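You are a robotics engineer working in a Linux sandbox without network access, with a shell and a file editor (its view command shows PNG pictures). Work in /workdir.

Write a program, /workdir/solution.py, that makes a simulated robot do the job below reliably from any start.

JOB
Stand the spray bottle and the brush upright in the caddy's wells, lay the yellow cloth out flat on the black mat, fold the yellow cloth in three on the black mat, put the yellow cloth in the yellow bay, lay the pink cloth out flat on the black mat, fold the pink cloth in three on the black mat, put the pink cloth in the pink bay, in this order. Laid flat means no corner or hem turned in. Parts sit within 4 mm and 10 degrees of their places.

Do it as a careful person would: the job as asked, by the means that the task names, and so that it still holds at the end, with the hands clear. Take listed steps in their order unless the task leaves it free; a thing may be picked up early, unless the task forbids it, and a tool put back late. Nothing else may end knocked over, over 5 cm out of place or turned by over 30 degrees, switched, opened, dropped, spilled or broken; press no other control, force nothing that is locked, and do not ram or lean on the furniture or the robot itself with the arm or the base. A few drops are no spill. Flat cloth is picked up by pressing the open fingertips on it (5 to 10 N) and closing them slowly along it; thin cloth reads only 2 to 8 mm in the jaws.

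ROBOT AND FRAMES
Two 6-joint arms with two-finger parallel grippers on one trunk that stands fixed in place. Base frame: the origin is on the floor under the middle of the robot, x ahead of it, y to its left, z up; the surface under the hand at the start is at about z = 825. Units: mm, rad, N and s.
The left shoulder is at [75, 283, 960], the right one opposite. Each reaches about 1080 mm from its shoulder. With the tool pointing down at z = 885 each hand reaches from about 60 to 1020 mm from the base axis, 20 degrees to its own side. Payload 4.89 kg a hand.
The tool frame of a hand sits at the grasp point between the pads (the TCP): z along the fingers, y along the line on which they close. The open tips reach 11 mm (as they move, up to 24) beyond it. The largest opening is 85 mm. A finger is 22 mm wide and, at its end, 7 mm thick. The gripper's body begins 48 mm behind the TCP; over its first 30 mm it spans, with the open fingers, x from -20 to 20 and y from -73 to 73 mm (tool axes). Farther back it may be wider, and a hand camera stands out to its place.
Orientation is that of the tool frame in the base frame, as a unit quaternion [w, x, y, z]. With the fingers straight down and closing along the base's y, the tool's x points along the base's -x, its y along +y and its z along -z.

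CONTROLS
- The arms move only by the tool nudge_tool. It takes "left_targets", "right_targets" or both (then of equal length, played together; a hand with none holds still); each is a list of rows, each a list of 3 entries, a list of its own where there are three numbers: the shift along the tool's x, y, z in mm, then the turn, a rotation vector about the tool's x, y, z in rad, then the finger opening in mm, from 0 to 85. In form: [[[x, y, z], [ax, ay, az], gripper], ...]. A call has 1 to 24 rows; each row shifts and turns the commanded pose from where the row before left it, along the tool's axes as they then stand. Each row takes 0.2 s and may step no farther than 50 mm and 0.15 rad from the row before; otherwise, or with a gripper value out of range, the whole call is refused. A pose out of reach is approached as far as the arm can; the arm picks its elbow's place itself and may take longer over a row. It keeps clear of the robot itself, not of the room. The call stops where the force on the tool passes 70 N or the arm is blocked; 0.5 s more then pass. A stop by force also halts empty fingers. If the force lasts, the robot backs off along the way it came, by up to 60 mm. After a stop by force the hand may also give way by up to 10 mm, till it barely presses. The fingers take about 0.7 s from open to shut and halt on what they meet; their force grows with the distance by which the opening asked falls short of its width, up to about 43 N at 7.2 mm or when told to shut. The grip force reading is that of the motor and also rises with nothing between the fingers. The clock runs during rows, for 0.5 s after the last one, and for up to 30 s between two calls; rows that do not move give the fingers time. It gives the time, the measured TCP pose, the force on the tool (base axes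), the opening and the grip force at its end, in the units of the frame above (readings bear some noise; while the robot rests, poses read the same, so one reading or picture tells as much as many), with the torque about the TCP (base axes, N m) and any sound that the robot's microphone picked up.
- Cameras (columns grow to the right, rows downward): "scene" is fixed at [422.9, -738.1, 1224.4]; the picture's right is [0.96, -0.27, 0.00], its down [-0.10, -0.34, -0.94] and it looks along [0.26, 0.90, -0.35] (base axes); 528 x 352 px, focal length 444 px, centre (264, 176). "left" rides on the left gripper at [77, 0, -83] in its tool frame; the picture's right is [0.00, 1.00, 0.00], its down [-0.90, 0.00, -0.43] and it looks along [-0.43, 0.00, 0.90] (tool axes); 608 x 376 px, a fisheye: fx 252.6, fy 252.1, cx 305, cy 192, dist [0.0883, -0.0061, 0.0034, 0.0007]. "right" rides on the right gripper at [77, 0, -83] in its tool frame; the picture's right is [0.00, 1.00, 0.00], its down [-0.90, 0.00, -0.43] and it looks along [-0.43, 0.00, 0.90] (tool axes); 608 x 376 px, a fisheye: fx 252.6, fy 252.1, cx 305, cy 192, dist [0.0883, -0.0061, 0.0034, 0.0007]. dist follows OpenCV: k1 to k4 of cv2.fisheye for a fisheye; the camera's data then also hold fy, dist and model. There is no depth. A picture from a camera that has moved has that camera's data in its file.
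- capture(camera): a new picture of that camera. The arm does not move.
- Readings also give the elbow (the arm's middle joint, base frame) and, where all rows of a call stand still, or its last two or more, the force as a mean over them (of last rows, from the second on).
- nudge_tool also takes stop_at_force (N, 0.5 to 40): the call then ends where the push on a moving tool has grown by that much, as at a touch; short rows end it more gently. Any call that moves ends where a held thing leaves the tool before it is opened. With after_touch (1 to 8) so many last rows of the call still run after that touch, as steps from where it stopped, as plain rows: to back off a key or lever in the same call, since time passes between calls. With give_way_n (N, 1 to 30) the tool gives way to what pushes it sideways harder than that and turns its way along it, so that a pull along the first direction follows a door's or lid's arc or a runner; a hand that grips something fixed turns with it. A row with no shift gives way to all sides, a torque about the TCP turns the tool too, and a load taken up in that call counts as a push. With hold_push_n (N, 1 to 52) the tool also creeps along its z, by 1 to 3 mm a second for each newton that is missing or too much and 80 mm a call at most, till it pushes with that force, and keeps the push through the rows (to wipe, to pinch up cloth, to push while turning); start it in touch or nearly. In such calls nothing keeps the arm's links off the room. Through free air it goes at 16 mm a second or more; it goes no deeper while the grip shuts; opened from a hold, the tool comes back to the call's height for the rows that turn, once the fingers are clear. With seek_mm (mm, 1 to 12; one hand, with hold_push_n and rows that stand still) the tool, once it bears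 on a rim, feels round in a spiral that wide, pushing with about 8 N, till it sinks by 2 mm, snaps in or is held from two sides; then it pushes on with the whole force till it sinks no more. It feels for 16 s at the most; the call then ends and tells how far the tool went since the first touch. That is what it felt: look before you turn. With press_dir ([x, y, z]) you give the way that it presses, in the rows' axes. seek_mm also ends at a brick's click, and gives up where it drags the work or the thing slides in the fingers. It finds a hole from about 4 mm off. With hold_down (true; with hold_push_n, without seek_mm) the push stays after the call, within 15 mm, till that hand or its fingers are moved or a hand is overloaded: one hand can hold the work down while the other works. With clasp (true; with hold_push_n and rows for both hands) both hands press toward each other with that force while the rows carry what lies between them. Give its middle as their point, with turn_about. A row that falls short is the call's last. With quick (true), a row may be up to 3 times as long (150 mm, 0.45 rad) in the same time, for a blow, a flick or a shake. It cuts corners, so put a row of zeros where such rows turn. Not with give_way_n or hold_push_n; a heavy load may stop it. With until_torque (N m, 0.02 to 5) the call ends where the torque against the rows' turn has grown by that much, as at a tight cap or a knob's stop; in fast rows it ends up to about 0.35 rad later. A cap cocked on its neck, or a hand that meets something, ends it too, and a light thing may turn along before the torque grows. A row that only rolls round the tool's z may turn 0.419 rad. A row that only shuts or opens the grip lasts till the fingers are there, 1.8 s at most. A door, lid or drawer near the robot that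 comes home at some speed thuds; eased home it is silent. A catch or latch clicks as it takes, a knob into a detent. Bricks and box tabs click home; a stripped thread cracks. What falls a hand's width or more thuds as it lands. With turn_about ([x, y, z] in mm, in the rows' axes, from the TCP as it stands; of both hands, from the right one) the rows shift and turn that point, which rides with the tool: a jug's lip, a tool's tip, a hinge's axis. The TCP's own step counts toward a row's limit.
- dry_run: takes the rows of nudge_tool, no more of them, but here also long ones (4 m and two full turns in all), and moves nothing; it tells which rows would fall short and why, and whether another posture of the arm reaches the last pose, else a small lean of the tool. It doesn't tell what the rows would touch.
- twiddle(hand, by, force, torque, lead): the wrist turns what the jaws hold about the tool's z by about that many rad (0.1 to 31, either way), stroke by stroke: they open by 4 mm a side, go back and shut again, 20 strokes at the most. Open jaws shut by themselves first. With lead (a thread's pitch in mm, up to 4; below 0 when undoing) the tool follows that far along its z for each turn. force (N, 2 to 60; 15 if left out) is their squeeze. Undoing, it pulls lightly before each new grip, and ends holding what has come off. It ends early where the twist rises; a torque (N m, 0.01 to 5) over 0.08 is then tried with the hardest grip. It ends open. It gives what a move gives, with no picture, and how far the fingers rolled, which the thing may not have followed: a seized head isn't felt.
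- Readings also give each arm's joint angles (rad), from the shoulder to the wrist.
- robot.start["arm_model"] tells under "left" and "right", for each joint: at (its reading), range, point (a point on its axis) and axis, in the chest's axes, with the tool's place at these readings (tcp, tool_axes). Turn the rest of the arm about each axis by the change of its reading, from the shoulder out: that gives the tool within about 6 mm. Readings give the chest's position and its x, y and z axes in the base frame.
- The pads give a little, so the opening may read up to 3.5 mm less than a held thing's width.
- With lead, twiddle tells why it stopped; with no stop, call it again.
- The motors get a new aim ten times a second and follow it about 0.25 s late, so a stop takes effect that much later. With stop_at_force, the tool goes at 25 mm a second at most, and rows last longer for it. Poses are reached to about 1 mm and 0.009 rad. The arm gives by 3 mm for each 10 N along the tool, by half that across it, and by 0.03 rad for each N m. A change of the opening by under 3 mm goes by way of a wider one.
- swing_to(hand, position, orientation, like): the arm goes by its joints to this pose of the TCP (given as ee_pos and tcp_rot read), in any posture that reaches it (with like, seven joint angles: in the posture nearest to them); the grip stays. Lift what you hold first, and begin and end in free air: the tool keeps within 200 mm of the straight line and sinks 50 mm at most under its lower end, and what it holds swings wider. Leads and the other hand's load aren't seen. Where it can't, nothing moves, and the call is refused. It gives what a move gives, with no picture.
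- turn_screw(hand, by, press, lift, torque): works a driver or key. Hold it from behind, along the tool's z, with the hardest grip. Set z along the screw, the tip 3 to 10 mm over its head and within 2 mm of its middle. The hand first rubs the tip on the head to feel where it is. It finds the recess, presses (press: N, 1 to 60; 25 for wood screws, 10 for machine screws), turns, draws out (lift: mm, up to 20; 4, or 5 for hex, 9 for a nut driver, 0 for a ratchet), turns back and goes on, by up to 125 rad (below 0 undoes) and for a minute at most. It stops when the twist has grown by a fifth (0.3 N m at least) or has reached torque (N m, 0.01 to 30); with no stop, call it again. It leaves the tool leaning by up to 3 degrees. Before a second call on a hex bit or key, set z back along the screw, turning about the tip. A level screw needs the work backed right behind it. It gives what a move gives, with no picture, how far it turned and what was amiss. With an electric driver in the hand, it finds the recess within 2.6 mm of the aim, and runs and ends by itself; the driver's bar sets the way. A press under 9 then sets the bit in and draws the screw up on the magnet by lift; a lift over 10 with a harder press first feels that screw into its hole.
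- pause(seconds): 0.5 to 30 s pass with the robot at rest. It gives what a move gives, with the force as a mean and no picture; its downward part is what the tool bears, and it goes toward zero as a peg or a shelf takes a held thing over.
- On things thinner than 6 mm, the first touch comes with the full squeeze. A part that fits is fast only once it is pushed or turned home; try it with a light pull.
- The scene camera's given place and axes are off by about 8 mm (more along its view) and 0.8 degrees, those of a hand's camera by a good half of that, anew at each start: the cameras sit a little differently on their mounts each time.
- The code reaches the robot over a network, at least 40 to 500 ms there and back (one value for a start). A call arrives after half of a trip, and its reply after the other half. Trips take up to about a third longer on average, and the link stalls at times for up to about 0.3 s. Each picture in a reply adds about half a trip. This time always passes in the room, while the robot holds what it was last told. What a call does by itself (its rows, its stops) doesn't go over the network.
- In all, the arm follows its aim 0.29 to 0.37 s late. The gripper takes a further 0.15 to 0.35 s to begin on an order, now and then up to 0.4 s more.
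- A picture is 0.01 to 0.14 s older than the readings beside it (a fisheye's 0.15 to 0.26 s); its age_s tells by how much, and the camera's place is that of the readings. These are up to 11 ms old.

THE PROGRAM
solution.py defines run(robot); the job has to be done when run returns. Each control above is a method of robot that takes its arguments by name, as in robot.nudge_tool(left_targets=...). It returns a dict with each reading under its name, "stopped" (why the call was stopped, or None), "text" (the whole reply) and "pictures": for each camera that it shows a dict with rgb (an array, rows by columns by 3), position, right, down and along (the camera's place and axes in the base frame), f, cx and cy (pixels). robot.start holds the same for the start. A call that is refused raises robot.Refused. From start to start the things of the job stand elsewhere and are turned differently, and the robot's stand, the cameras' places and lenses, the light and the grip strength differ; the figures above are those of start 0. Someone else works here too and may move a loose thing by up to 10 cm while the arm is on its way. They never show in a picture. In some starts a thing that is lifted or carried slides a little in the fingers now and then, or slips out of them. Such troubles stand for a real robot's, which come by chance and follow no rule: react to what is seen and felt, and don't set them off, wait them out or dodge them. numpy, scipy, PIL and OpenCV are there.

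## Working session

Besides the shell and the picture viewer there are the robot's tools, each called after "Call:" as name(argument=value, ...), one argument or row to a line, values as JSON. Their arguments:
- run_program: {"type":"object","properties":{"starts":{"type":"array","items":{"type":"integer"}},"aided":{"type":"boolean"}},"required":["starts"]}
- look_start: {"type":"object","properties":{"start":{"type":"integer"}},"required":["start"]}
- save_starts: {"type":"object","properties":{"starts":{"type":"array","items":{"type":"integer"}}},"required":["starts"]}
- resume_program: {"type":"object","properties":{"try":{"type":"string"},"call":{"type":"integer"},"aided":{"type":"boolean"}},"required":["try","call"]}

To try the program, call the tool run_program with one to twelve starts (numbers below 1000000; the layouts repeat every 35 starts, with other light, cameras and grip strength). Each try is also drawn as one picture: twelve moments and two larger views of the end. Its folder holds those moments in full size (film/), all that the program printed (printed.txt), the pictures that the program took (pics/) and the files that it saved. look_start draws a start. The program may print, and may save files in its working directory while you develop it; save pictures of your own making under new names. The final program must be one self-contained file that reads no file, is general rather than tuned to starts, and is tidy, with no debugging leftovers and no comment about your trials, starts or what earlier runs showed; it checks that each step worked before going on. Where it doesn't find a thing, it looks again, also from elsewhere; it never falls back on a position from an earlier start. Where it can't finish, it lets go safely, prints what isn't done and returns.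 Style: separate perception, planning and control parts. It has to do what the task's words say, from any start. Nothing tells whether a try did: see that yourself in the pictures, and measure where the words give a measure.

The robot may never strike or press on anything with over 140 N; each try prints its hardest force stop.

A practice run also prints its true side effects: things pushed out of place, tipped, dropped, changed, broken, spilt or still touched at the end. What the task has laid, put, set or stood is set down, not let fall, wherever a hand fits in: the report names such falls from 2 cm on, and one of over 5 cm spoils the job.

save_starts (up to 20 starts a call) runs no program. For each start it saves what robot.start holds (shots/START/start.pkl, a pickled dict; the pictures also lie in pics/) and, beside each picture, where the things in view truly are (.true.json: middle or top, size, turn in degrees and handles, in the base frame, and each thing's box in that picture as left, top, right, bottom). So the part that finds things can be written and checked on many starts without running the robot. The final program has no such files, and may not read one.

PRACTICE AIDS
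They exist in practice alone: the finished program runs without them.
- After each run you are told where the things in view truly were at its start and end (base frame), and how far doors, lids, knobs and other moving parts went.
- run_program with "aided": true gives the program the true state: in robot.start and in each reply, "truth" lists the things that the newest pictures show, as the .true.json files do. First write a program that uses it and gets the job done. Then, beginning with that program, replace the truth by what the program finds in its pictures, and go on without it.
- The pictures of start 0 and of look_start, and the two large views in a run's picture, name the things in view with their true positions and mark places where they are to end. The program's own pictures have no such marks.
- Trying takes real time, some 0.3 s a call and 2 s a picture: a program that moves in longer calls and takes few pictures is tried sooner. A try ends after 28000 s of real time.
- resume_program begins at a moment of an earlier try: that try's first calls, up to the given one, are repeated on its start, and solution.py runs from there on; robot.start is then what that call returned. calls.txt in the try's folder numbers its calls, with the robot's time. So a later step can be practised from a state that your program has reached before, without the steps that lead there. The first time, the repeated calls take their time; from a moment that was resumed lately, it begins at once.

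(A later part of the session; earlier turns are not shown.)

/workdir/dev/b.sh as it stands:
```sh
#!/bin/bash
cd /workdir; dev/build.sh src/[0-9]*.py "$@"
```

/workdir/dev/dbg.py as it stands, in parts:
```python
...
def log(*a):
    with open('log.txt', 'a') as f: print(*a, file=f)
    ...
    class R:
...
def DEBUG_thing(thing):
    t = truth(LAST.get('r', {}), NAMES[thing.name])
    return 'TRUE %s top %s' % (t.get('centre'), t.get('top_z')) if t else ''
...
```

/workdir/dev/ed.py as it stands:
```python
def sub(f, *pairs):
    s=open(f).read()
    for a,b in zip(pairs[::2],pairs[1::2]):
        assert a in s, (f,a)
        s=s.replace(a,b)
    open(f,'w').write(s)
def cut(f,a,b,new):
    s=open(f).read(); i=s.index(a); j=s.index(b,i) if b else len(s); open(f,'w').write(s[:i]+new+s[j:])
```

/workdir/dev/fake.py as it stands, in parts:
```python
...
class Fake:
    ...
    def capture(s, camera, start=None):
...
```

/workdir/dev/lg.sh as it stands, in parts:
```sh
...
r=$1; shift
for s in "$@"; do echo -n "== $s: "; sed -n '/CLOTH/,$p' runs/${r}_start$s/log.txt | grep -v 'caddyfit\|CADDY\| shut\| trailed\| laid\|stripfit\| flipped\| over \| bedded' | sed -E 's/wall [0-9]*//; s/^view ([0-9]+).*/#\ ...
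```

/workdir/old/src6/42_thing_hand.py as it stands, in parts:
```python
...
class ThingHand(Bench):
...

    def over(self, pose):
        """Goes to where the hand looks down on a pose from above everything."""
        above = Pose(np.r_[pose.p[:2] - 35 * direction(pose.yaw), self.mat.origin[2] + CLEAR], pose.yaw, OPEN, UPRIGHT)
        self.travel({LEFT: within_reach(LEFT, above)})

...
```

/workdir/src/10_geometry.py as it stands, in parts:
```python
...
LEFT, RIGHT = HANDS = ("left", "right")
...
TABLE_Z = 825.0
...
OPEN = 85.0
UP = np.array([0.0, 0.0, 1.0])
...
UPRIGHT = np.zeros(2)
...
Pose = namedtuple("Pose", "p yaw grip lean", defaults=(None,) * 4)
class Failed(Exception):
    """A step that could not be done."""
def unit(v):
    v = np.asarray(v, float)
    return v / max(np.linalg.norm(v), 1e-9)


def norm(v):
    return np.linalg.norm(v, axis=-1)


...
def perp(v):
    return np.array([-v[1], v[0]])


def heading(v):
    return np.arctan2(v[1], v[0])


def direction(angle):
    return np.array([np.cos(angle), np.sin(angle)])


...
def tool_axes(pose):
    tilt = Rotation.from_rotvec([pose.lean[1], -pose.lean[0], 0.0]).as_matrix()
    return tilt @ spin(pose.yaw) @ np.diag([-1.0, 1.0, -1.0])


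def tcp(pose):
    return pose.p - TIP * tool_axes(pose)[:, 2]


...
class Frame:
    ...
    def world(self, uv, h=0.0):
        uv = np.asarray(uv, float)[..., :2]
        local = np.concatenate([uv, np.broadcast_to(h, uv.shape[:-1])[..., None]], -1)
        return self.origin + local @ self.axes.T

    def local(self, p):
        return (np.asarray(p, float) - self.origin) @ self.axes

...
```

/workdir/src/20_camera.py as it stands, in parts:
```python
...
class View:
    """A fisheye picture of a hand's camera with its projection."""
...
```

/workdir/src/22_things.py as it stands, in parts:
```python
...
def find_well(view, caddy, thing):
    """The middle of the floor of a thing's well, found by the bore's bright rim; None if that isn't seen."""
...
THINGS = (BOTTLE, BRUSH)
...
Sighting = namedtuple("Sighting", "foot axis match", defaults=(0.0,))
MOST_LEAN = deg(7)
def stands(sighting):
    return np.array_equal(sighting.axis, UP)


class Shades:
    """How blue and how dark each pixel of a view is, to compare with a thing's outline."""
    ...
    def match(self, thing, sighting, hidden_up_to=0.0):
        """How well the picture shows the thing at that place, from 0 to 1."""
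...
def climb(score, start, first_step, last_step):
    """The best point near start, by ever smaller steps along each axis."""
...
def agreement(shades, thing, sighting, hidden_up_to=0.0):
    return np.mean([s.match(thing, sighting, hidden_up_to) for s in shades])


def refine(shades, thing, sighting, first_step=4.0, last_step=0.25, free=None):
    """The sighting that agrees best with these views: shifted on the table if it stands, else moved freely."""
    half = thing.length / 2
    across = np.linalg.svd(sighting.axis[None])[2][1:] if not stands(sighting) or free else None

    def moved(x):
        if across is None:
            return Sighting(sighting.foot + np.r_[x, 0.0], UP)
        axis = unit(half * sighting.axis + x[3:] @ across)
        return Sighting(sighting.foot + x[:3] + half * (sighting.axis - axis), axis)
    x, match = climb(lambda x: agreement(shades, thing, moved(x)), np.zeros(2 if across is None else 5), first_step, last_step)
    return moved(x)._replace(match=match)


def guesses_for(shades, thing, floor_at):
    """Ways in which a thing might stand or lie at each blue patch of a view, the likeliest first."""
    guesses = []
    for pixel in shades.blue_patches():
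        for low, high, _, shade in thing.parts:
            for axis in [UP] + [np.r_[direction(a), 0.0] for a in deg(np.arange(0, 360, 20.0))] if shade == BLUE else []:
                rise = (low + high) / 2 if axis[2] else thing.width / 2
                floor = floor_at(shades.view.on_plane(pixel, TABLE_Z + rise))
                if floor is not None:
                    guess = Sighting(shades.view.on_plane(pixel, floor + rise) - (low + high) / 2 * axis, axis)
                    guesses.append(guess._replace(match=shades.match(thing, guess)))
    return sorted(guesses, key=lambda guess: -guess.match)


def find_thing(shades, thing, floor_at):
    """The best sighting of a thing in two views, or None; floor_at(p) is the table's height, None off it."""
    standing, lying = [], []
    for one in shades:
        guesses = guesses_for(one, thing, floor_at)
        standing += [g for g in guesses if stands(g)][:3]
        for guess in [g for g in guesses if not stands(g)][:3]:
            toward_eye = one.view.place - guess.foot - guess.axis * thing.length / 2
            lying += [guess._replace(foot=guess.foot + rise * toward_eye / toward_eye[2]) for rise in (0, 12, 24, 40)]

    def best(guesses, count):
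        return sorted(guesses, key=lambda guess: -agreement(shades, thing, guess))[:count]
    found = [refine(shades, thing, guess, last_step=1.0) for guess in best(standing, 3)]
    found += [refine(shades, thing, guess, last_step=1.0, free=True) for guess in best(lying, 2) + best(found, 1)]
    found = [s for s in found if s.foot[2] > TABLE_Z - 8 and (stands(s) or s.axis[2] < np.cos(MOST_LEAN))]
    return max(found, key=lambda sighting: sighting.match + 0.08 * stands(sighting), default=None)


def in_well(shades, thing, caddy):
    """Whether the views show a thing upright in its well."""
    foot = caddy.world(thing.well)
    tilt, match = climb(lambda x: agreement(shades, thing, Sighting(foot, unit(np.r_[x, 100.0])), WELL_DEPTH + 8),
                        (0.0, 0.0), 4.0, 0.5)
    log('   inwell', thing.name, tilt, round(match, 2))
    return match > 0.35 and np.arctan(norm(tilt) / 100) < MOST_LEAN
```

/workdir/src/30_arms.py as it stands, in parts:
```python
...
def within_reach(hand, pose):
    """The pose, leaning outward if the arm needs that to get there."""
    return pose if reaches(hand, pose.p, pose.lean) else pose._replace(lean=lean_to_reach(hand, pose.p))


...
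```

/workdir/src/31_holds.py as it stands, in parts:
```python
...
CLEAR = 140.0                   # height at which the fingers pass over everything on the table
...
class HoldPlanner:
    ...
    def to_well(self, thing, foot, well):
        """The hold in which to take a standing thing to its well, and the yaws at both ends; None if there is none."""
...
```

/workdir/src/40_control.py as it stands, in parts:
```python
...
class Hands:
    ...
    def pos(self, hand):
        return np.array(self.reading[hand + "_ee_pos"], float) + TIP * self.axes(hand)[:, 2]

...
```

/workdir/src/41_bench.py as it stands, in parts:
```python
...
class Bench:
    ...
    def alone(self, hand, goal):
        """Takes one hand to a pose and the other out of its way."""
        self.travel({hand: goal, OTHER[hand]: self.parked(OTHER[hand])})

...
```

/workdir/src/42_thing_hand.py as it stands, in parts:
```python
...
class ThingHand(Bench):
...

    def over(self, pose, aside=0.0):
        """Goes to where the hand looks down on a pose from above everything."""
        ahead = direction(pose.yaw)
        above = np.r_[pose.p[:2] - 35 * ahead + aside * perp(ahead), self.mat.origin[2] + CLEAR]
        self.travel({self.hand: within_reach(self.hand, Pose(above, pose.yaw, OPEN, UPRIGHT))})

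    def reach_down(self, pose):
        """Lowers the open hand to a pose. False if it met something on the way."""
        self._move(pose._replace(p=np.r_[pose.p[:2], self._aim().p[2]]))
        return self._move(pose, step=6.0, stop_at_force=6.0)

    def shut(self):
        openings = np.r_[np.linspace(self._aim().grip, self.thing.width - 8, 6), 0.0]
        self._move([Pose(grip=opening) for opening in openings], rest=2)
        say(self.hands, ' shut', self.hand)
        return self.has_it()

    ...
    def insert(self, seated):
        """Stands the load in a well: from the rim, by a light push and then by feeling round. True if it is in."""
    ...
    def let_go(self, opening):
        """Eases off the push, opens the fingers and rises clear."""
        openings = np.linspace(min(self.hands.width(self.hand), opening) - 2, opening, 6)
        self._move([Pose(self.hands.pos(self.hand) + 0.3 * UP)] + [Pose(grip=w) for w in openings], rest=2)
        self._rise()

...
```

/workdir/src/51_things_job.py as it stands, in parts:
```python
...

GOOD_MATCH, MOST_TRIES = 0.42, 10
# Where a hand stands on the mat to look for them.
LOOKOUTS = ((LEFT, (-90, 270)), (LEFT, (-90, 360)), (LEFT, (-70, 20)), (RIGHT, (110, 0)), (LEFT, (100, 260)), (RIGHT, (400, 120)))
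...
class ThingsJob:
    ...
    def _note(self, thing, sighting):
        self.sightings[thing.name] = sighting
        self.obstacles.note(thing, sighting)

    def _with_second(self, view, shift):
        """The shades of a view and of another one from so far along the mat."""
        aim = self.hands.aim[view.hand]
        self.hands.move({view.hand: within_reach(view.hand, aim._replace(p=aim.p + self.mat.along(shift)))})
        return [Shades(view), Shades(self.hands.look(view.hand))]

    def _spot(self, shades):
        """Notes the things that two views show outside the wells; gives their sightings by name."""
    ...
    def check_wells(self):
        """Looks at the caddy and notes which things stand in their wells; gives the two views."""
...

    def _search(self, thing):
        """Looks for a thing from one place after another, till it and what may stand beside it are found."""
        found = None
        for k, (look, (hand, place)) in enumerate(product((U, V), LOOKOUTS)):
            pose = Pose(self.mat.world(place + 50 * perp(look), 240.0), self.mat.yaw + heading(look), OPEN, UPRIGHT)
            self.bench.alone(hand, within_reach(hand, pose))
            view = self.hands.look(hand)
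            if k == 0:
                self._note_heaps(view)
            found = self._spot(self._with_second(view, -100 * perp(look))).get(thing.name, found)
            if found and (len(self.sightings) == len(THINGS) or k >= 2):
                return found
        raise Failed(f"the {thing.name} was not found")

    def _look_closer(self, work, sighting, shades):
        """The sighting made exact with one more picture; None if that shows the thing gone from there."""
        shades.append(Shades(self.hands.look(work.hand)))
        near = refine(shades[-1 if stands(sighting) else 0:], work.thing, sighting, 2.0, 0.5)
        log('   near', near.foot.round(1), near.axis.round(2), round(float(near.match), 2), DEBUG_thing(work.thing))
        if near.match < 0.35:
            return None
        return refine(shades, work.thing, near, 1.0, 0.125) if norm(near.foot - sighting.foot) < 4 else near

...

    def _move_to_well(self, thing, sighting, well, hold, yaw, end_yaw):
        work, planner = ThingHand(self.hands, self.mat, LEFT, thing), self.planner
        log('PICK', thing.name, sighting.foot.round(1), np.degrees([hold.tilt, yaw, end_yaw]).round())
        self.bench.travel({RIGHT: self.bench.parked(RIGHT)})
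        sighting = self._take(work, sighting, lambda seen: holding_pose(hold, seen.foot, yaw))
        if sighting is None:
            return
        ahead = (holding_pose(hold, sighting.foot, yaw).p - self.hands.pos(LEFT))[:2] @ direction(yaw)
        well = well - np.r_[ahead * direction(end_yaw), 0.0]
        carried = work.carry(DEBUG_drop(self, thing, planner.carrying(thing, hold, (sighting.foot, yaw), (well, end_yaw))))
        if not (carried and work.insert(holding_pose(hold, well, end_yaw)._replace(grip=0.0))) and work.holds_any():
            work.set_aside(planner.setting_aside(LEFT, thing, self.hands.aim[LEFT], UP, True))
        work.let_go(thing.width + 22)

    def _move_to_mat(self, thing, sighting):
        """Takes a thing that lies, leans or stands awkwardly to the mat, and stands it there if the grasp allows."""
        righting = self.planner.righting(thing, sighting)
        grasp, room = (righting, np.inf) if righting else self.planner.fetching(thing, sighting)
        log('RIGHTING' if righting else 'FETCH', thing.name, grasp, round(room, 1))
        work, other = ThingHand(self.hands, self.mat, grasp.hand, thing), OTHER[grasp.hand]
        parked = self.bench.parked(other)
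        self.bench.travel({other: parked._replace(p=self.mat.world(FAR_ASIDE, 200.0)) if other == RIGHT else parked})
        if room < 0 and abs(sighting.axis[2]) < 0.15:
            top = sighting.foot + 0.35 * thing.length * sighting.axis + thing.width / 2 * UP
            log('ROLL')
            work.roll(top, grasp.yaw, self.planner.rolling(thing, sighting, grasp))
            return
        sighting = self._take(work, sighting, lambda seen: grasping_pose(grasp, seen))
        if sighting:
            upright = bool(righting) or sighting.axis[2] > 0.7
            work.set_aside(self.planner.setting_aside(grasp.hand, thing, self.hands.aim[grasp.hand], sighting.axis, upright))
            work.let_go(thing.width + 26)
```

```bash
cd /workdir && grep -v 'caddyfit\|CADDY\|inwell\|wellfit' /tmp/f28/log.txt | sed -n '1,70p' | sed -E 's/np.float64//g; s/array//g' | cut -c1-190
```

```text
VAR 3
PLAN {'brush': 0.22023231705777196} [('yellow', 'bay'), ('yellow', 'scoop')]
CAL [611.97, 41.96, 827.0] , -45.004 , [[-0.1083, 0.06707, 0.02455, 0.0001, 0.00019, 0.00022], [-0.01016, -0.0782, -0.0643, -0.00015, -9e-05, 0.00018]] # 0.1096021682684549
cal t 15.0 wall 10
   spot spray bottle None 
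   spot brush None 
   spot spray bottle (([708.9, 247.7, 825. ]), ([0., 0., 1.]), 0.87) 
   spot brush (([693.5, 308.3, 824. ]), ([0., 0., 1.]), 0.86) 
PICK spray bottle [708.9 247.7 825. ] [-20. 100.  80.]
   near [709.4 246.7 825. ] [0. 0. 1.] 0.92 
   near [709.2 246.6 825. ] [0. 0. 1.] 0.95 
   arrived True [-0. -0.  0.] [0.  0.1 0. ]
 shut t 36.9 l w32.0 wall 26
 carried t 43.5 l w32.0 wall 26
   lowered [-0.1 -0.  -0.8] [ 0.   0.6 -0.1] True
   spot brush None 
   spot brush (([693. , 307.9, 823. ]), ([0., 0., 1.]), 0.83) 
PICK brush [693.  307.9 823. ] [-42. 130. 110.]
   near [694.  308.4 823. ] [0. 0. 1.] 0.89 
   near [693.8 307.9 823. ] [0. 0. 1.] 0.96 
   arrived True [ 0.1 -0.  -0. ] [ 0.  -0.2  0. ]
 shut t 79.19999999999999 l w13.0 wall 50
DROPPING at [  3. 151.  50.]
 carried t 87.99999999999999 l w2.5 wall 50
   spot brush None 
   spot brush (([717.1, 164.5, 825. ]), ([0., 0., 1.]), 0.62) 
PICK brush [717.1 164.5 825. ] [-42. 110. 110.]
   near [726.6 186.  825. ] [0. 0. 1.] 0.4 
   near [726.6 186.  825. ] [0. 0. 1.] 0.0 
   arrived True [ 0. -0. -0.] [0. 0. 0.]
 shut t 115.69999999999997 l w2.5 wall 61
   spot brush None 
   spot brush (([717.1, 164.5, 825. ]), ([0., 0., 1.]), 0.62) 
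PICK brush [717.1 164.5 825. ] [-42. 110. 110.]
   near [726.6 186.  825. ] [0. 0. 1.] 0.4 
   near [726.6 186.  825. ] [0. 0. 1.] 0.0 
   arrived True [ 0. -0. -0.] [0. 0. 0.]
 shut t 142.59999999999997 l w2.5 wall 71
   spot brush None 
   spot brush (([717.1, 164.5, 825. ]), ([0., 0., 1.]), 0.62) 
PICK brush [717.1 164.5 825. ] [-42. 110. 110.]
   near [726.6 186.  825. ] [0. 0. 1.] 0.4 
   near [726.6 186.  825. ] [0. 0. 1.] 0.0 
   arrived True [ 0. -0. -0.] [0. 0. 0.]
 shut t 169.49999999999991 l w2.5 wall 81
   spot brush None 
   spot brush (([717.1, 164.5, 825. ]), ([0., 0., 1.]), 0.62) 
PICK brush [717.1 164.5 825. ] [-42. 110. 110.]
   near [726.6 186.  825. ] [0. 0. 1.] 0.4 
   near [726.6 186.  825. ] [0. 0. 1.] 0.0 
   arrived True [ 0. -0. -0.] [0. 0. 0.]
 shut t 196.39999999999986 l w2.5 wall 91
   spot brush None 
   spot brush (([717.1, 164.5, 825. ]), ([0., 0., 1.]), 0.62) 
PICK brush [717.1 164.5 825. ] [-42. 110. 110.]
   near [726.6 186.  825. ] [0. 0. 1.] 0.4 
   near [726.6 186.  825. ] [0. 0. 1.] 0.0 
   arrived True [ 0. -0. -0.] [0. 0. 0.]
 shut t 223.2999999999998 l w2.5 wall 101
   spot brush None 
   spot brush (([717.1, 164.5, 825. ]), ([0., 0., 1.]), 0.62) 
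PICK brush [717.1 164.5 825. ] [-42. 110. 110.]
   near [726.6 186.  825. ] [0. 0. 1.] 0.4 
   near [726.6 186.  825. ] [0. 0. 1.] 0.0 
   arrived True [ 0. -0. -0.] [0. 0. 0.]
 shut t 250.19999999999976 l w2.5 wall 112
   spot brush None 
   spot brush (([717.1, 164.5, 825. ]), ([0., 0., 1.]), 0.62) 
PICK brush [717.1 164.5 825. ] [-42. 110. 110.]
   near [726.6 186.  825. ] [0. 0. 1.] 0.4 
```

```bash
cd /workdir && grep -h ' near ' runs/019_*/log.txt | sed -E 's/.*\] ([0-9.]+).*/\1/' | sort -n | tr '\n' ' '; echo; grep -h ' near ' runs/019_start1152/log.txt | cut -c1-150; cat > dev/t6.py <<'EOF'
import sys, time
sys.argv = ['x'] + sys.argv[1:]
src = open('/workdir/dev/fake.py').read().split("if __name__")[0]; exec(src)
os.makedirs('/tmp/t6', exist_ok=True); os.chdir('/tmp/t6')
f = Fake(28, lambda s: {}); rng = np.random.default_rng(int(sys.argv[1])); log = lambda *a: None
def view(hand, pose):
    f.p[hand] = tcp(pose); f.R[hand] = tool_axes(pose)
    return View(f.capture(hand)['pictures'][hand], hand, 85)
floor = lambda p: 827. if np.abs(f.M.local(p)[:2]).max() < 153 else 825.
for k in range(int(sys.argv[2])):
    th = THINGS[k % 2]; other = THINGS[1 - k % 2]; f.things[other.name] = [np.array([0, 0, -500.]), UP]
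    c = f.M.world((rng.uniform(-60, 100), rng.uniform(120, 330))); ax = np.r_[direction(rng.uniform(0, 6.28)), 0]
    foot = np.r_[c[:2], floor(c) + th.width / 2] - ax * th.length / 2; f.things[th.name] = [foot, ax]
    sh = [Shades(view(LEFT, Pose(f.M.world((-90, v), 240.), f.M.yaw, OPEN, UPRIGHT))) for v in (320, 220)]
    t = time.time(); s = find_thing(sh, th, floor)
    print(th.name[:5], f.M.local(c).round(), round(np.degrees(heading(ax) - f.M.yaw)), 'true %.2f' % agreement(sh, th, Sighting(foot, ax)), [round(x.match(th, Sighting(foot, ax)), 2) for x in sh], s and ('STANDS' if stands(s) else '', (s.foot - foot).round(), round(np.degrees(np.arccos(np.clip(s.axis @ ax, -1, 1)))), round(s.match, 2)), '%.1fs' % (time.time() - t))
EOF
(python3 dev/t6.py 1 24 > /tmp/o1 & python3 dev/t6.py 2 24 > /tmp/o2; wait); cat /tmp/o1 /tmp/o2 | sed -E 's/np.float(64|32)//g; s/array//g; s/[(),]//g'
```

```text
0.0 0.0 0.0 0.0 0.0 0.01 0.01 0.02 0.02 0.04 0.05 0.61 0.63 0.65 0.65 0.67 0.68 0.68 0.69 0.69 0.7 0.71 0.71 0.71 0.72 0.72 0.73 0.73 0.73 0.74 0.74 0.74 0.74 0.76 0.76 0.76 0.76 0.77 0.77 0.77 0.78 0.78 0.78 0.79 0.79 0.79 0.8 0.8 0.81 0.81 0.81 0.81 0.84 0.84 0.84 0.85 0.87 0.88 0.89 0.89 0.89 0.89 0.9 0.9 0.9 0.91 0.91 
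   near [647.6 245.1 825. ] 0.68
   near [648.6 245.5 825. ] 0.77
   near [648.3 245.  825. ] 0.7
   near [648.5 245.2 825. ] 0.76
   near [648.8 247.6 825. ] 0.69
   near [648.8 248.1 825. ] 0.79
   near [664.4 195.8 832.5] 0.78
   near [668.4 197.8 832.5] 0.77
   near [576.7  37.1 827. ] 0.73
   near [575.1  37.8 827. ] 0.9
spray [ 22. 320.   0.] 97 true 0.90 [0.9 0.9] '' [-1.  1.  1.] 1 0.91 3.7s
brush [ 92. 185.   0.] 197 true 0.43 [0.0 0.85] '' [-2.  3.  5.] 1 0.43 2.1s
spray [ 72. 206.   0.] -117 true 0.76 [0.62 0.89] '' [ 1. -1. -1.] 3 0.77 3.1s
brush [-56. 278.   0.] -121 true 0.88 [0.87 0.88] '' [ 0.  0. -0.] 2 0.87 2.4s
spray [ -7. 286.   0.] 154 true 0.90 [0.9 0.9] '' [ 0. -1.  0.] 0 0.91 7.3s
brush [ 13. 148.   0.] 190 true 0.75 [0.76 0.75] '' [ 0. -1. -0.] 3 0.77 2.6s
spray [-27. 175.   0.] -45 true 0.88 [0.87 0.89] '' [-0. -1.  0.] 1 0.89 3.7s
brush [-15. 222.   0.] 38 true 0.86 [0.86 0.86] '' [-0.  1.  3.] 0 0.87 6.2s
spray [ 94. 272.   0.] -120 true 0.90 [0.9 0.9] '' [-1.  1.  2.] 1 0.91 3.6s
brush [-16. 154.   0.] 34 true 0.75 [0.74 0.75] '' [ 49. -13.  -7.] 156 0.67 3.5s
spray [ 23. 144.   0.] -91 true 0.86 [0.86 0.86] '' [-1. -1. -2.] 1 0.88 3.5s
brush [ 64. 249.   0.] 15 true 0.84 [0.84 0.84] '' [-5.  5. 10.] 1 0.79 4.7s
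spray [-54. 231.   0.] 210 true 0.91 [0.91 0.91] '' [-0. -0.  0.] 1 0.92 6.1s
brush [-50. 255.   0.] -8 true 0.86 [0.86 0.86] '' [ 0. -1.  0.] 0 0.86 5.6s
spray [ 35. 175.   0.] -13 true 0.80 [0.73 0.87] '' [-1.  3.  6.] 2 0.8 4.4s
brush [ 22. 227.   0.] -44 true 0.86 [0.87 0.86] '' [-0.  2.  1.] 4 0.87 4.8s
spray [-36. 292.   0.] -69 true 0.91 [0.91 0.91] '' [-4.  2. 10.] 0 0.89 5.0s
brush [ 66. 160.   0.] -26 true 0.56 [0.38 0.73] '' [-1.  1. -1.] 7 0.58 4.1s
spray [-29. 137.   0.] -7 true 0.85 [0.84 0.85] '' [ 1. -1.  0.] 1 0.86 12.2s
brush [ 78. 304.   0.] 215 true 0.86 [0.86 0.86] '' [-3.  3.  6.] 0 0.85 2.5s
spray [-16. 121.   0.] -83 true 0.84 [0.83 0.85] '' [-0. -1.  1.] 0 0.86 5.2s
brush [ 55. 295.   0.] 146 true 0.86 [0.85 0.86] '' [-0. -2. -0.] 3 0.86 1.9s
spray [-26. 254.   0.] -25 true 0.91 [0.9 0.91] '' [-1. -0.  2.] 0 0.91 8.4s
brush [ 94. 152.   0.] 219 true 0.38 [0.0 0.75] '' [-8. 11. 15.] 5 0.38 2.5s
spray [-18. 183.   0.] -22 true 0.89 [0.89 0.89] '' [ 1. -1.  0.] 0 0.9 11.0s
brush [-45. 246.   0.] -53 true 0.86 [0.86 0.87] '' [-1.  0.  3.] 1 0.87 6.5s
spray [-30. 132.   0.] 144 true 0.85 [0.84 0.86] '' [ 0. -1.  0.] 0 0.86 4.5s
brush [ 45. 238.   0.] 99 true 0.85 [0.84 0.85] '' [-3.  2.  6.] 2 0.86 2.1s
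spray [  9. 261.   0.] 197 true 0.90 [0.9 0.9] '' [ 1. -1. -0.] 1 0.9 4.5s
brush [ 41. 323.   0.] -69 true 0.86 [0.85 0.86] '' [-1.  1.  2.] 0 0.87 2.6s
spray [  3. 159.   0.] 169 true 0.87 [0.86 0.87] '' [ 2. -2.  1.] 2 0.86 6.0s
brush [ 22. 307.   0.] -36 true 0.86 [0.85 0.86] '' [ 0. -0. -1.] 1 0.86 5.1s
spray [ -9. 314.   0.] 214 true 0.90 [0.91 0.9] '' [ 0. -0.  1.] 0 0.91 5.9s
brush [ 51. 143.   0.] 83 true 0.43 [0.09 0.76] '' [37. 52. 24.] 178 0.49 1.8s
spray [-28. 306.   0.] -70 true 0.91 [0.91 0.91] '' [ 1. -1. -2.] 3 0.9 4.3s
brush [ 76. 255.   0.] 191 true 0.85 [0.85 0.85] '' [ 1. -0.  1.] 1 0.85 1.8s
spray [ 23. 245.   0.] -5 true 0.89 [0.89 0.89] '' [-0.  0.  3.] 1 0.9 4.2s
brush [ 10. 307.   0.] -94 true 0.86 [0.86 0.86] '' [ 0. -0.  0.] 2 0.86 1.5s
spray [ 73. 225.   0.] -66 true 0.90 [0.91 0.89] '' [-1. -0.  1.] 1 0.92 4.1s
brush [ -6. 230.   0.] 123 true 0.87 [0.87 0.87] '' [-0. -1.  1.] 1 0.88 1.6s
spray [-44. 128.   0.] -62 true 0.85 [0.84 0.85] '' [-1. -1. -2.] 1 0.86 7.8s
brush [ 13. 309.   0.] -14 true 0.85 [0.85 0.85] '' [-0.  0.  1.] 1 0.86 6.4s
spray [  2. 324.   0.] -102 true 0.90 [0.91 0.9] '' [-3.  3.  8.] 2 0.9 4.4s
brush [ 63. 206.   0.] 116 true 0.71 [0.56 0.86] '' [-3.  5.  6.] 3 0.7 1.7s
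spray [-33. 158.   0.] -98 true 0.87 [0.86 0.87] '' [-1. -3. -5.] 3 0.87 5.2s
brush [-42. 124.   0.] -15 true 0.64 [0.64 0.65] '' [ 13. -30. -15.] 76 0.67 4.2s
spray [-44. 215.   0.] 221 true 0.91 [0.91 0.91] '' [ 0.  0. -1.] 1 0.91 5.3s
brush [ 39. 226.   0.] 22 true 0.85 [0.85 0.85] '' [-0.  1.  2.] 0 0.86 2.6s
```

```bash
cd /workdir && grep -h -B3 ' near .* 0.0[0-9]*$' runs/019_start112[0-3]/log.txt | cut -c1-120 | head -20; cat > /tmp/e1.py <<'EOF'
import sys; sys.path.insert(0,'dev')
from ed import *
f='src/51_things_job.py'
sub(f,"GOOD_MATCH, MOST_TRIES = 0.42, 10","GOOD_MATCH, CLOSE_MATCH, MOST_TRIES = 0.42, 0.5, 10")
cut(f,"    def _look_closer","    def _move_to_well",'''    def _examine(self, thing, sighting):
        """The shades of two close views of a place where a thing seems to be."""
        middle = self.mat.local(sighting.foot + sighting.axis * thing.length / 2)[:2]
        hand = RIGHT if middle[1] < 150 else LEFT
        self.bench.alone(hand, within_reach(hand, Pose(self.mat.world(middle + (-30, 60), CLEAR), self.mat.yaw, OPEN, UPRIGHT)))
        return self._with_second(self.hands.look(hand), -120 * V)

    def _look_closer(self, work, sighting, shades):
        """The sighting made exact with one more picture; None if that doesn't show the thing there."""
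        latest = Shades(self.hands.look(work.hand))
        near = refine([latest] + shades * (not stands(sighting)), work.thing, sighting, 2.0, 0.5)
        log('   near', near.foot.round(1), near.axis.round(2), round(float(latest.match(work.thing, near)), 2), DEBUG_thing(work.thing))
        if latest.match(work.thing, near) < CLOSE_MATCH:
            return None
        shades.append(latest)
        return refine(shades, work.thing, near, 1.0, 0.125) if norm(near.foot - sighting.foot) < 4 else near

    # Doing

    def stand_in_well(self, thing):
        """Takes the thing from wherever it is seen to be, till it is seen to stand in its well."""
        for attempt in range(MOST_TRIES):
            shades = self.check_wells()
            if thing.name in self.stood:
                return
            caddy = self.obstacles.caddy
            well = find_well(shades[0].view, caddy, thing)
            well = caddy.world(thing.well) if well is None else well
            sighting, close = self._spot(shades).get(thing.name) or self._search(thing, attempt), []
            if attempt or not stands(sighting):
                close = self._examine(thing, sighting)
                sighting = self._spot(close).get(thing.name)
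            plan = sighting and stands(sighting) and self.planner.to_well(thing, sighting.foot, well)
            if plan:
                self._move_to_well(thing, sighting, well, *plan)
            elif sighting:
                self._move_to_mat(thing, sighting, close)
        raise Failed(f"the {thing.name} could not be stood in its well")

    def _take(self, work, sighting, shades, pose_for):
        """Grips a thing, looking again over it and beside it. Gives its last sighting; None if it has none."""
        work.over(pose_for(sighting))
        sighting = self._look_closer(work, sighting, shades)
        if sighting is None:
            return None
        self._note(work.thing, sighting)
        pose = pose_for(sighting)
        arrived = work.reach_down(pose)
        sighting = self._look_closer(work, sighting, shades) or sighting
        log('   arrived', arrived, (self.hands.pos(work.hand) - pose.p).round(1), (pose_for(sighting).p - pose.p).round(1))
        if norm(pose_for(sighting).p - self.hands.pos(work.hand)) < (7.0 if arrived else 4.0) and work.shut():
            return sighting
        work.let_go(pose.grip)
        return None

''')
sub(f,"self._take(work, sighting, lambda seen: holding_pose","self._take(work, sighting, [], lambda seen: holding_pose",
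"def _move_to_mat(self, thing, sighting):","def _move_to_mat(self, thing, sighting, shades):",
"self._take(work, sighting, lambda seen: grasping_pose","self._take(work, sighting, shades, lambda seen: grasping_pose",
'''    def _search(self, thing):
        """Looks for a thing from one place after another, till it and what may stand beside it are found."""
        found = None
        for k, (look, (hand, place)) in enumerate(product((U, V), LOOKOUTS)):
''','''    def _search(self, thing, attempt):
        """Looks for a thing from one place after another, till it and what may stand beside it are found."""
        found, lookouts = None, list(product((U, V), LOOKOUTS))
        first = max(attempt - 3, 0)
        for k, (look, (hand, place)) in enumerate(lookouts[first:] + lookouts[:first]):
''',"            if k == 0:\n","            if k == first == 0:\n")
sub('src/42_thing_hand.py','''    def over(self, pose, aside=0.0):
        """Goes to where the hand looks down on a pose from above everything."""
        ahead = direction(pose.yaw)
        above = np.r_[pose.p[:2] - 35 * ahead + aside * perp(ahead), self.mat.origin[2] + CLEAR]
''','''    def over(self, pose):
        """Goes to where the hand looks down on a pose from above everything."""
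        above = np.r_[pose.p[:2] - 35 * direction(pose.yaw), self.mat.origin[2] + CLEAR]
''')
sub('src/22_things.py',"if not stands(g)][:3]:","if not stands(g)][:6]:",
"for guess in best(lying, 2) + best(found, 1)]","for guess in distinct(best(lying, None))[:3] + best(found, 1)]",
'''def find_thing(''','''def distinct(guesses):
    """The guesses that point another way than all those before them."""
    return [g for k, g in enumerate(guesses) if all(g.axis @ other.axis < 0.9 for other in guesses[:k])]


def find_thing(''')
sub('dev/t6.py',"    sh = [Shades(view(LEFT, Pose(f.M.world((-90, v), 240.), f.M.yaw, OPEN, UPRIGHT))) for v in (320, 220)]",
"""    if k % 3 == 2: ax = UP; foot = np.r_[c[:2], floor(c)]; f.things[th.name] = [foot, ax]
    m = f.M.local(c)[:2] + rng.normal(0, 15, 2); sh = [Shades(view(LEFT, Pose(f.M.world(m + (-30, v), 140.), f.M.yaw, OPEN, UPRIGHT))) for v in (60, -60)]""","rng.uniform(120, 330)","rng.uniform(0, 200)")
EOF
python3 /tmp/e1.py;  dev/b.sh dev/{dbg,e15}.py; (python3 dev/t6.py 1 18 > /tmp/o1 & python3 dev/t6.py 2 18 > /tmp/o2; wait); cat /tmp/o1 /tmp/o2 | sed -E 's/np.float(64|32)//g; s/array//g; s/[(),]//g'
```

```text
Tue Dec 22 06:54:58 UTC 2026
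spray [ 22. 190.   0.] 97 true 0.92 [0.92 0.92] '' [ 2. -1. -3.] 4 0.91 8.1s
brush [  8. 166.   0.] 192 true 0.88 [0.88 0.89] '' [ 1. -1. -1.] 2 0.87 5.5s
spray [ 61. 108.   0.] 45 true 0.75 [0.8 0.7] 'STANDS' [-0.  1.  0.] 0 0.76 7.7s
brush [13. 27.  0.] 190 true 0.78 [0.77 0.79] '' [ 0. -0.  0.] 1 0.77 3.4s
spray [60. 56.  0.] 220 true 0.89 [0.89 0.88] '' [0. 0. 1.] 0 0.89 7.2s
brush [ 56. 108.   0.] 45 true 0.80 [0.81 0.8] 'STANDS' [-0.  0. -1.] 0 0.81 4.7s
spray [-41. 125.   0.] -36 true 0.90 [0.89 0.9] '' [ 1. -1. -3.] 2 0.9 4.6s
brush [-54. 106.   0.] 210 true 0.78 [0.76 0.79] '' [-1. -1. -2.] 4 0.77 4.4s
spray [ 76. 119.   0.] 45 true 0.73 [0.74 0.73] 'STANDS' [-0.  1.  0.] 0 0.74 7.5s
brush [ 22. 151.   0.] 98 true 0.83 [0.84 0.82] '' [ 1.  0. -1.] 3 0.82 3.5s
spray [66. 38.  0.] -26 true 0.89 [0.89 0.88] '' [-0.  0.  2.] 1 0.9 6.8s
brush [ 77. 172.   0.] 45 true 0.75 [0.88 0.61] 'STANDS' [-1.  0.  0.] 0 0.75 3.5s
spray [-59. 129.   0.] -56 true 0.90 [0.91 0.9] '' [ 0. -0.  1.] 0 0.91 5.8s
brush [-26. 128.   0.] -25 true 0.78 [0.82 0.73] '' [ 0.  1. -1.] 6 0.79 3.2s
spray [ 17. 179.   0.] 45 true 0.90 [0.89 0.9] 'STANDS' [-1.  1.  0.] 0 0.91 8.5s
brush [ 48. 184.   0.] -17 true 0.89 [0.9 0.89] '' [ 0. -0. -1.] 1 0.9 5.0s
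spray [-21. 154.   0.] 121 true 0.91 [0.91 0.91] '' [-0. -1. -2.] 1 0.91 5.9s
brush [72. 33.  0.] 45 true 0.82 [0.82 0.82] 'STANDS' [-0.  0.  0.] 0 0.82 5.7s
spray [-18.  60.   0.] -22 true 0.75 [0.62 0.87] '' [-0. -0.  0.] 0 0.75 8.3s
brush [57. 38.  0.] 65 true 0.75 [0.75 0.74] '' [ 2. -0. -4.] 4 0.75 4.5s
spray [30. 30.  0.] 45 true 0.79 [0.73 0.85] 'STANDS' [-0.  0.  0.] 0 0.8 5.5s
brush [ 41. 193.   0.] -69 true 0.88 [0.87 0.9] '' [-1.  1.  2.] 1 0.88 5.0s
spray [ -5. 102.   0.] 6 true 0.88 [0.88 0.89] '' [  4.  -2. -10.] 4 0.85 6.1s
brush [88. 94.  0.] 45 true 0.62 [0.83 0.42] 'STANDS' [-0.  0.  0.] 0 0.64 4.8s
spray [-28. 177.   0.] -70 true 0.92 [0.91 0.92] '' [ 0. -1.  0.] 1 0.92 10.0s
brush [  5. 103.   0.] -101 true 0.76 [0.74 0.78] '' [ 0. -1. -1.] 1 0.75 3.5s
spray [ 83. 123.   0.] 45 true 0.81 [0.88 0.73] 'STANDS' [-0.  1.  0.] 0 0.82 6.4s
brush [ -6. 105.   0.] 123 true 0.78 [0.8 0.76] '' [-1.  1.  2.] 0 0.78 3.6s
spray [52. 91.  0.] 8 true 0.89 [0.89 0.89] '' [ 1. -2. -4.] 2 0.89 9.1s
brush [ 96. 118.   0.] 45 true 0.75 [0.82 0.68] 'STANDS' [-1.  0.  0.] 0 0.76 4.5s
spray [-33.  36.   0.] -98 true 0.88 [0.88 0.87] '' [-0. -1. -3.] 3 0.88 4.2s
brush [73. 20.  0.] 207 true 0.77 [0.77 0.77] '' [-1. -2. -6.] 6 0.77 3.8s
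spray [ 21. 187.   0.] 45 true 0.83 [0.75 0.9] 'STANDS' [-0.  0.  0.] 0 0.84 7.5s
brush [ 21. 193.   0.] 127 true 0.90 [0.9 0.91] '' [ 0. -1. -0.] 1 0.89 4.8s
spray [-53.  59.   0.] 19 true 0.89 [0.89 0.89] '' [-0. -0.  1.] 0 0.9 8.5s
brush [-13.   2.   0.] 45 true 0.81 [0.81 0.82] 'STANDS' [-1.  0.  0.] 0 0.82 6.7s
```

```bash
cd /workdir && cat > /tmp/e1.py <<'EOF'
import sys; sys.path.insert(0,'dev')
from ed import *
f='src/22_things.py'
cut(f,"def refine(","def guesses_for",'''def refine(shades, thing, sighting, first_step=4.0, last_step=0.25, free=False):
    """The sighting that agrees best with these views; one that rests on the table stays so unless it is set free."""
    half = thing.length / 2
    if free or not rests(sighting):
        shifts, turns = np.eye(3), np.linalg.svd(sighting.axis[None])[2][1:]
    else:
        shifts, turns = np.eye(3)[:2], np.zeros((0, 3)) if stands(sighting) else np.cross(UP, sighting.axis)[None]

    def moved(x):
        axis = unit(half * sighting.axis + x[len(shifts):] @ turns)
        return Sighting(sighting.foot + x[:len(shifts)] @ shifts + half * (sighting.axis - axis), axis)
    x, match = climb(lambda x: agreement(shades, thing, moved(x)), np.zeros(len(shifts) + len(turns)), first_step, last_step)
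    return moved(x)._replace(match=match)


''')
sub(f,'''    return np.array_equal(sighting.axis, UP)
''','''    return sighting.axis[2] == 1


def rests(sighting):
    """Whether it stands upright or lies level."""
    return sighting.axis[2] in (0, 1)
''')
cut(f,"    standing, lying = [], []","def in_well",'''    standing, lying, propped = [], [], []
    for one in shades:
        guesses = guesses_for(one, thing, floor_at)
        standing += [g for g in guesses if stands(g)][:3]
        for guess in [g for g in guesses if not stands(g)][:6]:
            toward_eye = one.view.place - guess.foot - guess.axis * thing.length / 2
            lying.append(guess)
            propped += [guess._replace(foot=guess.foot + rise * toward_eye / toward_eye[2]) for rise in (12, 24, 40)]

    def best(guesses):
        return sorted(guesses, key=lambda guess: -agreement(shades, thing, guess))
    found = [refine(shades, thing, guess, last_step=1.0) for guess in best(standing)[:3] + distinct(best(lying))[:3]]
    loose = [refine(shades, thing, guess, last_step=1.0, free=True) for guess in best(found)[:2] + distinct(best(propped))[:2]]
    found += [s for s in loose if s.foot[2] > TABLE_Z - 8 and s.axis[2] < np.cos(MOST_LEAN)]
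    return max(found, key=lambda sighting: sighting.match + 0.04 * (stands(sighting) + rests(sighting)), default=None)


''')
EOF
python3 /tmp/e1.py;  dev/b.sh dev/{dbg,e15}.py; (python3 dev/t6.py 1 14 > /tmp/o1 & python3 dev/t6.py 2 14 > /tmp/o2; wait); cat /tmp/o1 /tmp/o2 | sed -E 's/np.float(64|32)//g; s/array//g; s/[(),]//g'; grep -h -B2 'near.* 0.0[0-9]*$' runs/019_start11{20,21,33}/log.txt | cut -c1-120 | head -12
```

```text
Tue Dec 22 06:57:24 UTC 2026
spray [ 22. 190.   0.] 97 true 0.92 [0.92 0.92] '' [-1.  1.  2.] 0 0.93 8.6s
brush [  8. 166.   0.] 192 true 0.88 [0.88 0.89] '' [-0. -0.  1.] 0 0.88 6.4s
spray [ 61. 108.   0.] 45 true 0.75 [0.8 0.7] 'STANDS' [-0.  1.  0.] 0 0.76 8.4s
brush [13. 27.  0.] 190 true 0.78 [0.77 0.79] '' [ 0. -0.  0.] 1 0.77 4.6s
spray [60. 56.  0.] 220 true 0.89 [0.89 0.88] '' [0. 0. 1.] 0 0.89 7.2s
brush [ 56. 108.   0.] 45 true 0.80 [0.81 0.8] 'STANDS' [-0.  0.  0.] 0 0.8 6.7s
spray [-41. 125.   0.] -36 true 0.90 [0.89 0.9] '' [ 1. -0.  0.] 0 0.9 7.9s
brush [-54. 106.   0.] 210 true 0.78 [0.76 0.79] '' [-0.  0.  0.] 0 0.77 5.0s
spray [ 76. 119.   0.] 45 true 0.73 [0.74 0.73] 'STANDS' [-0.  1.  0.] 0 0.74 12.6s
brush [ 22. 151.   0.] 98 true 0.83 [0.84 0.82] '' [ 0. -0.  0.] 0 0.83 5.7s
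spray [66. 38.  0.] -26 true 0.89 [0.89 0.88] '' [ 0. -1.  0.] 0 0.9 8.3s
brush [ 77. 172.   0.] 45 true 0.75 [0.88 0.61] 'STANDS' [-1.  0.  0.] 0 0.75 4.0s
spray [-59. 129.   0.] -56 true 0.90 [0.91 0.9] '' [ 0. -0.  1.] 0 0.91 7.4s
brush [-26. 128.   0.] -25 true 0.78 [0.82 0.73] '' [ 0. -1.  0.] 1 0.77 5.6s
spray [-18.  60.   0.] -22 true 0.75 [0.62 0.87] '' [-0. -0.  0.] 0 0.75 10.2s
brush [57. 38.  0.] 65 true 0.75 [0.75 0.74] '' [0. 1. 0.] 1 0.75 7.1s
spray [30. 30.  0.] 45 true 0.79 [0.73 0.85] 'STANDS' [-0.  0.  0.] 0 0.8 7.1s
brush [ 41. 193.   0.] -69 true 0.88 [0.87 0.9] '' [-0. -0.  0.] 0 0.88 4.8s
spray [ -5. 102.   0.] 6 true 0.88 [0.88 0.89] '' [ 1. -0.  0.] 1 0.89 7.8s
brush [88. 94.  0.] 45 true 0.62 [0.83 0.42] 'STANDS' [-0.  0.  0.] 0 0.64 4.9s
spray [-28. 177.   0.] -70 true 0.92 [0.91 0.92] '' [-1.  1.  2.] 0 0.92 7.9s
brush [  5. 103.   0.] -101 true 0.76 [0.74 0.78] '' [-1.  0.  2.] 0 0.76 4.4s
spray [ 83. 123.   0.] 45 true 0.81 [0.88 0.73] 'STANDS' [-0.  1.  0.] 0 0.82 8.9s
brush [ -6. 105.   0.] 123 true 0.78 [0.8 0.76] '' [-0. -0.  0.] 0 0.78 4.6s
spray [52. 91.  0.] 8 true 0.89 [0.89 0.89] '' [ 0. -1.  0.] 0 0.9 8.0s
brush [ 96. 118.   0.] 45 true 0.75 [0.82 0.68] 'STANDS' [-1.  0.  0.] 0 0.76 6.7s
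spray [-33.  36.   0.] -98 true 0.88 [0.88 0.87] '' [-1.  1.  0.] 1 0.88 5.9s
brush [73. 20.  0.] 207 true 0.77 [0.77 0.77] '' [ 1. -0. -1.] 1 0.77 4.8s
```

```bash
cd /workdir && grep -H -B2 'near.* 0.0' runs/019_*/log.txt | grep PICK | cut -c1-120 | head -12;  (timeout 450 python3 dev/fake.py 28 3 & timeout 450 python3 dev/fake.py 32 5; wait);  grep -v 'caddyfit\|CADDY\|inwell\|wellfit' /tmp/f28/log.txt | sed -n '/DROPPING/,/CLOTH/p' | sed -E 's/np.float64//g; s/array//g' | cut -c1-190 | head -40
```

```text
runs/019_start1126/log.txt-PICK brush [602.3 -69.6 829. ] [-30. -10. -10.]
runs/019_start1126/log.txt-PICK brush [602.5 -70.  829. ] [-30. -10. -10.]
runs/019_start1126/log.txt-PICK brush [602.3 -69.7 829. ] [-30. -10. -10.]
runs/019_start1126/log.txt-PICK brush [601.8 -69.4 829. ] [-30. -10. -10.]
Not done: lay out, fold and put away the yellow cloth; the yellow cloth was not found.
['28', '3'] calls 223 t 470 [array([ -60.3, -143.8,    0. ]), array([  59.4, -143.8,    0. ])] ['!! HIT left brush -14 [ 22. 137.  50.]', '!! HIT left brush -3 [ 40. 124.  50.]', '!! GAP 10 t 335.29999999999956', '!! GAP 10 t 337.99999999999955']
DROPPING at [  4. 151.  50.]
  !! HIT left brush -14 [ 22. 137.  50.]
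  !! HIT left brush -3 [ 40. 124.  50.]
 carried t 88.19999999999999 l w2.5 wall 46
   spot brush None 
   spot brush (([717.4, 150.9, 825. ]), ([0., 0., 1.]), 0.77) 
   spot brush (([717.4, 151.7, 827. ]), ([0., 0., 1.]), 0.83) 
PICK brush [717.4 151.7 827. ] [-42. 110. 110.]
   near [717.9 151.2 827. ] [0. 0. 1.] 0.87 
   near [717.6 151.6 827. ] [0. 0. 1.] 0.95 
   arrived True [ 0.  0. -0.] [0. 0. 0.]
 shut t 118.49999999999997 l w13.0 wall 62
 carried t 125.49999999999997 l w13.0 wall 62
   lowered [ 0.   0.1 -0.7] [ 0.   0.6 -0.1] True
CLOTH yellow
```

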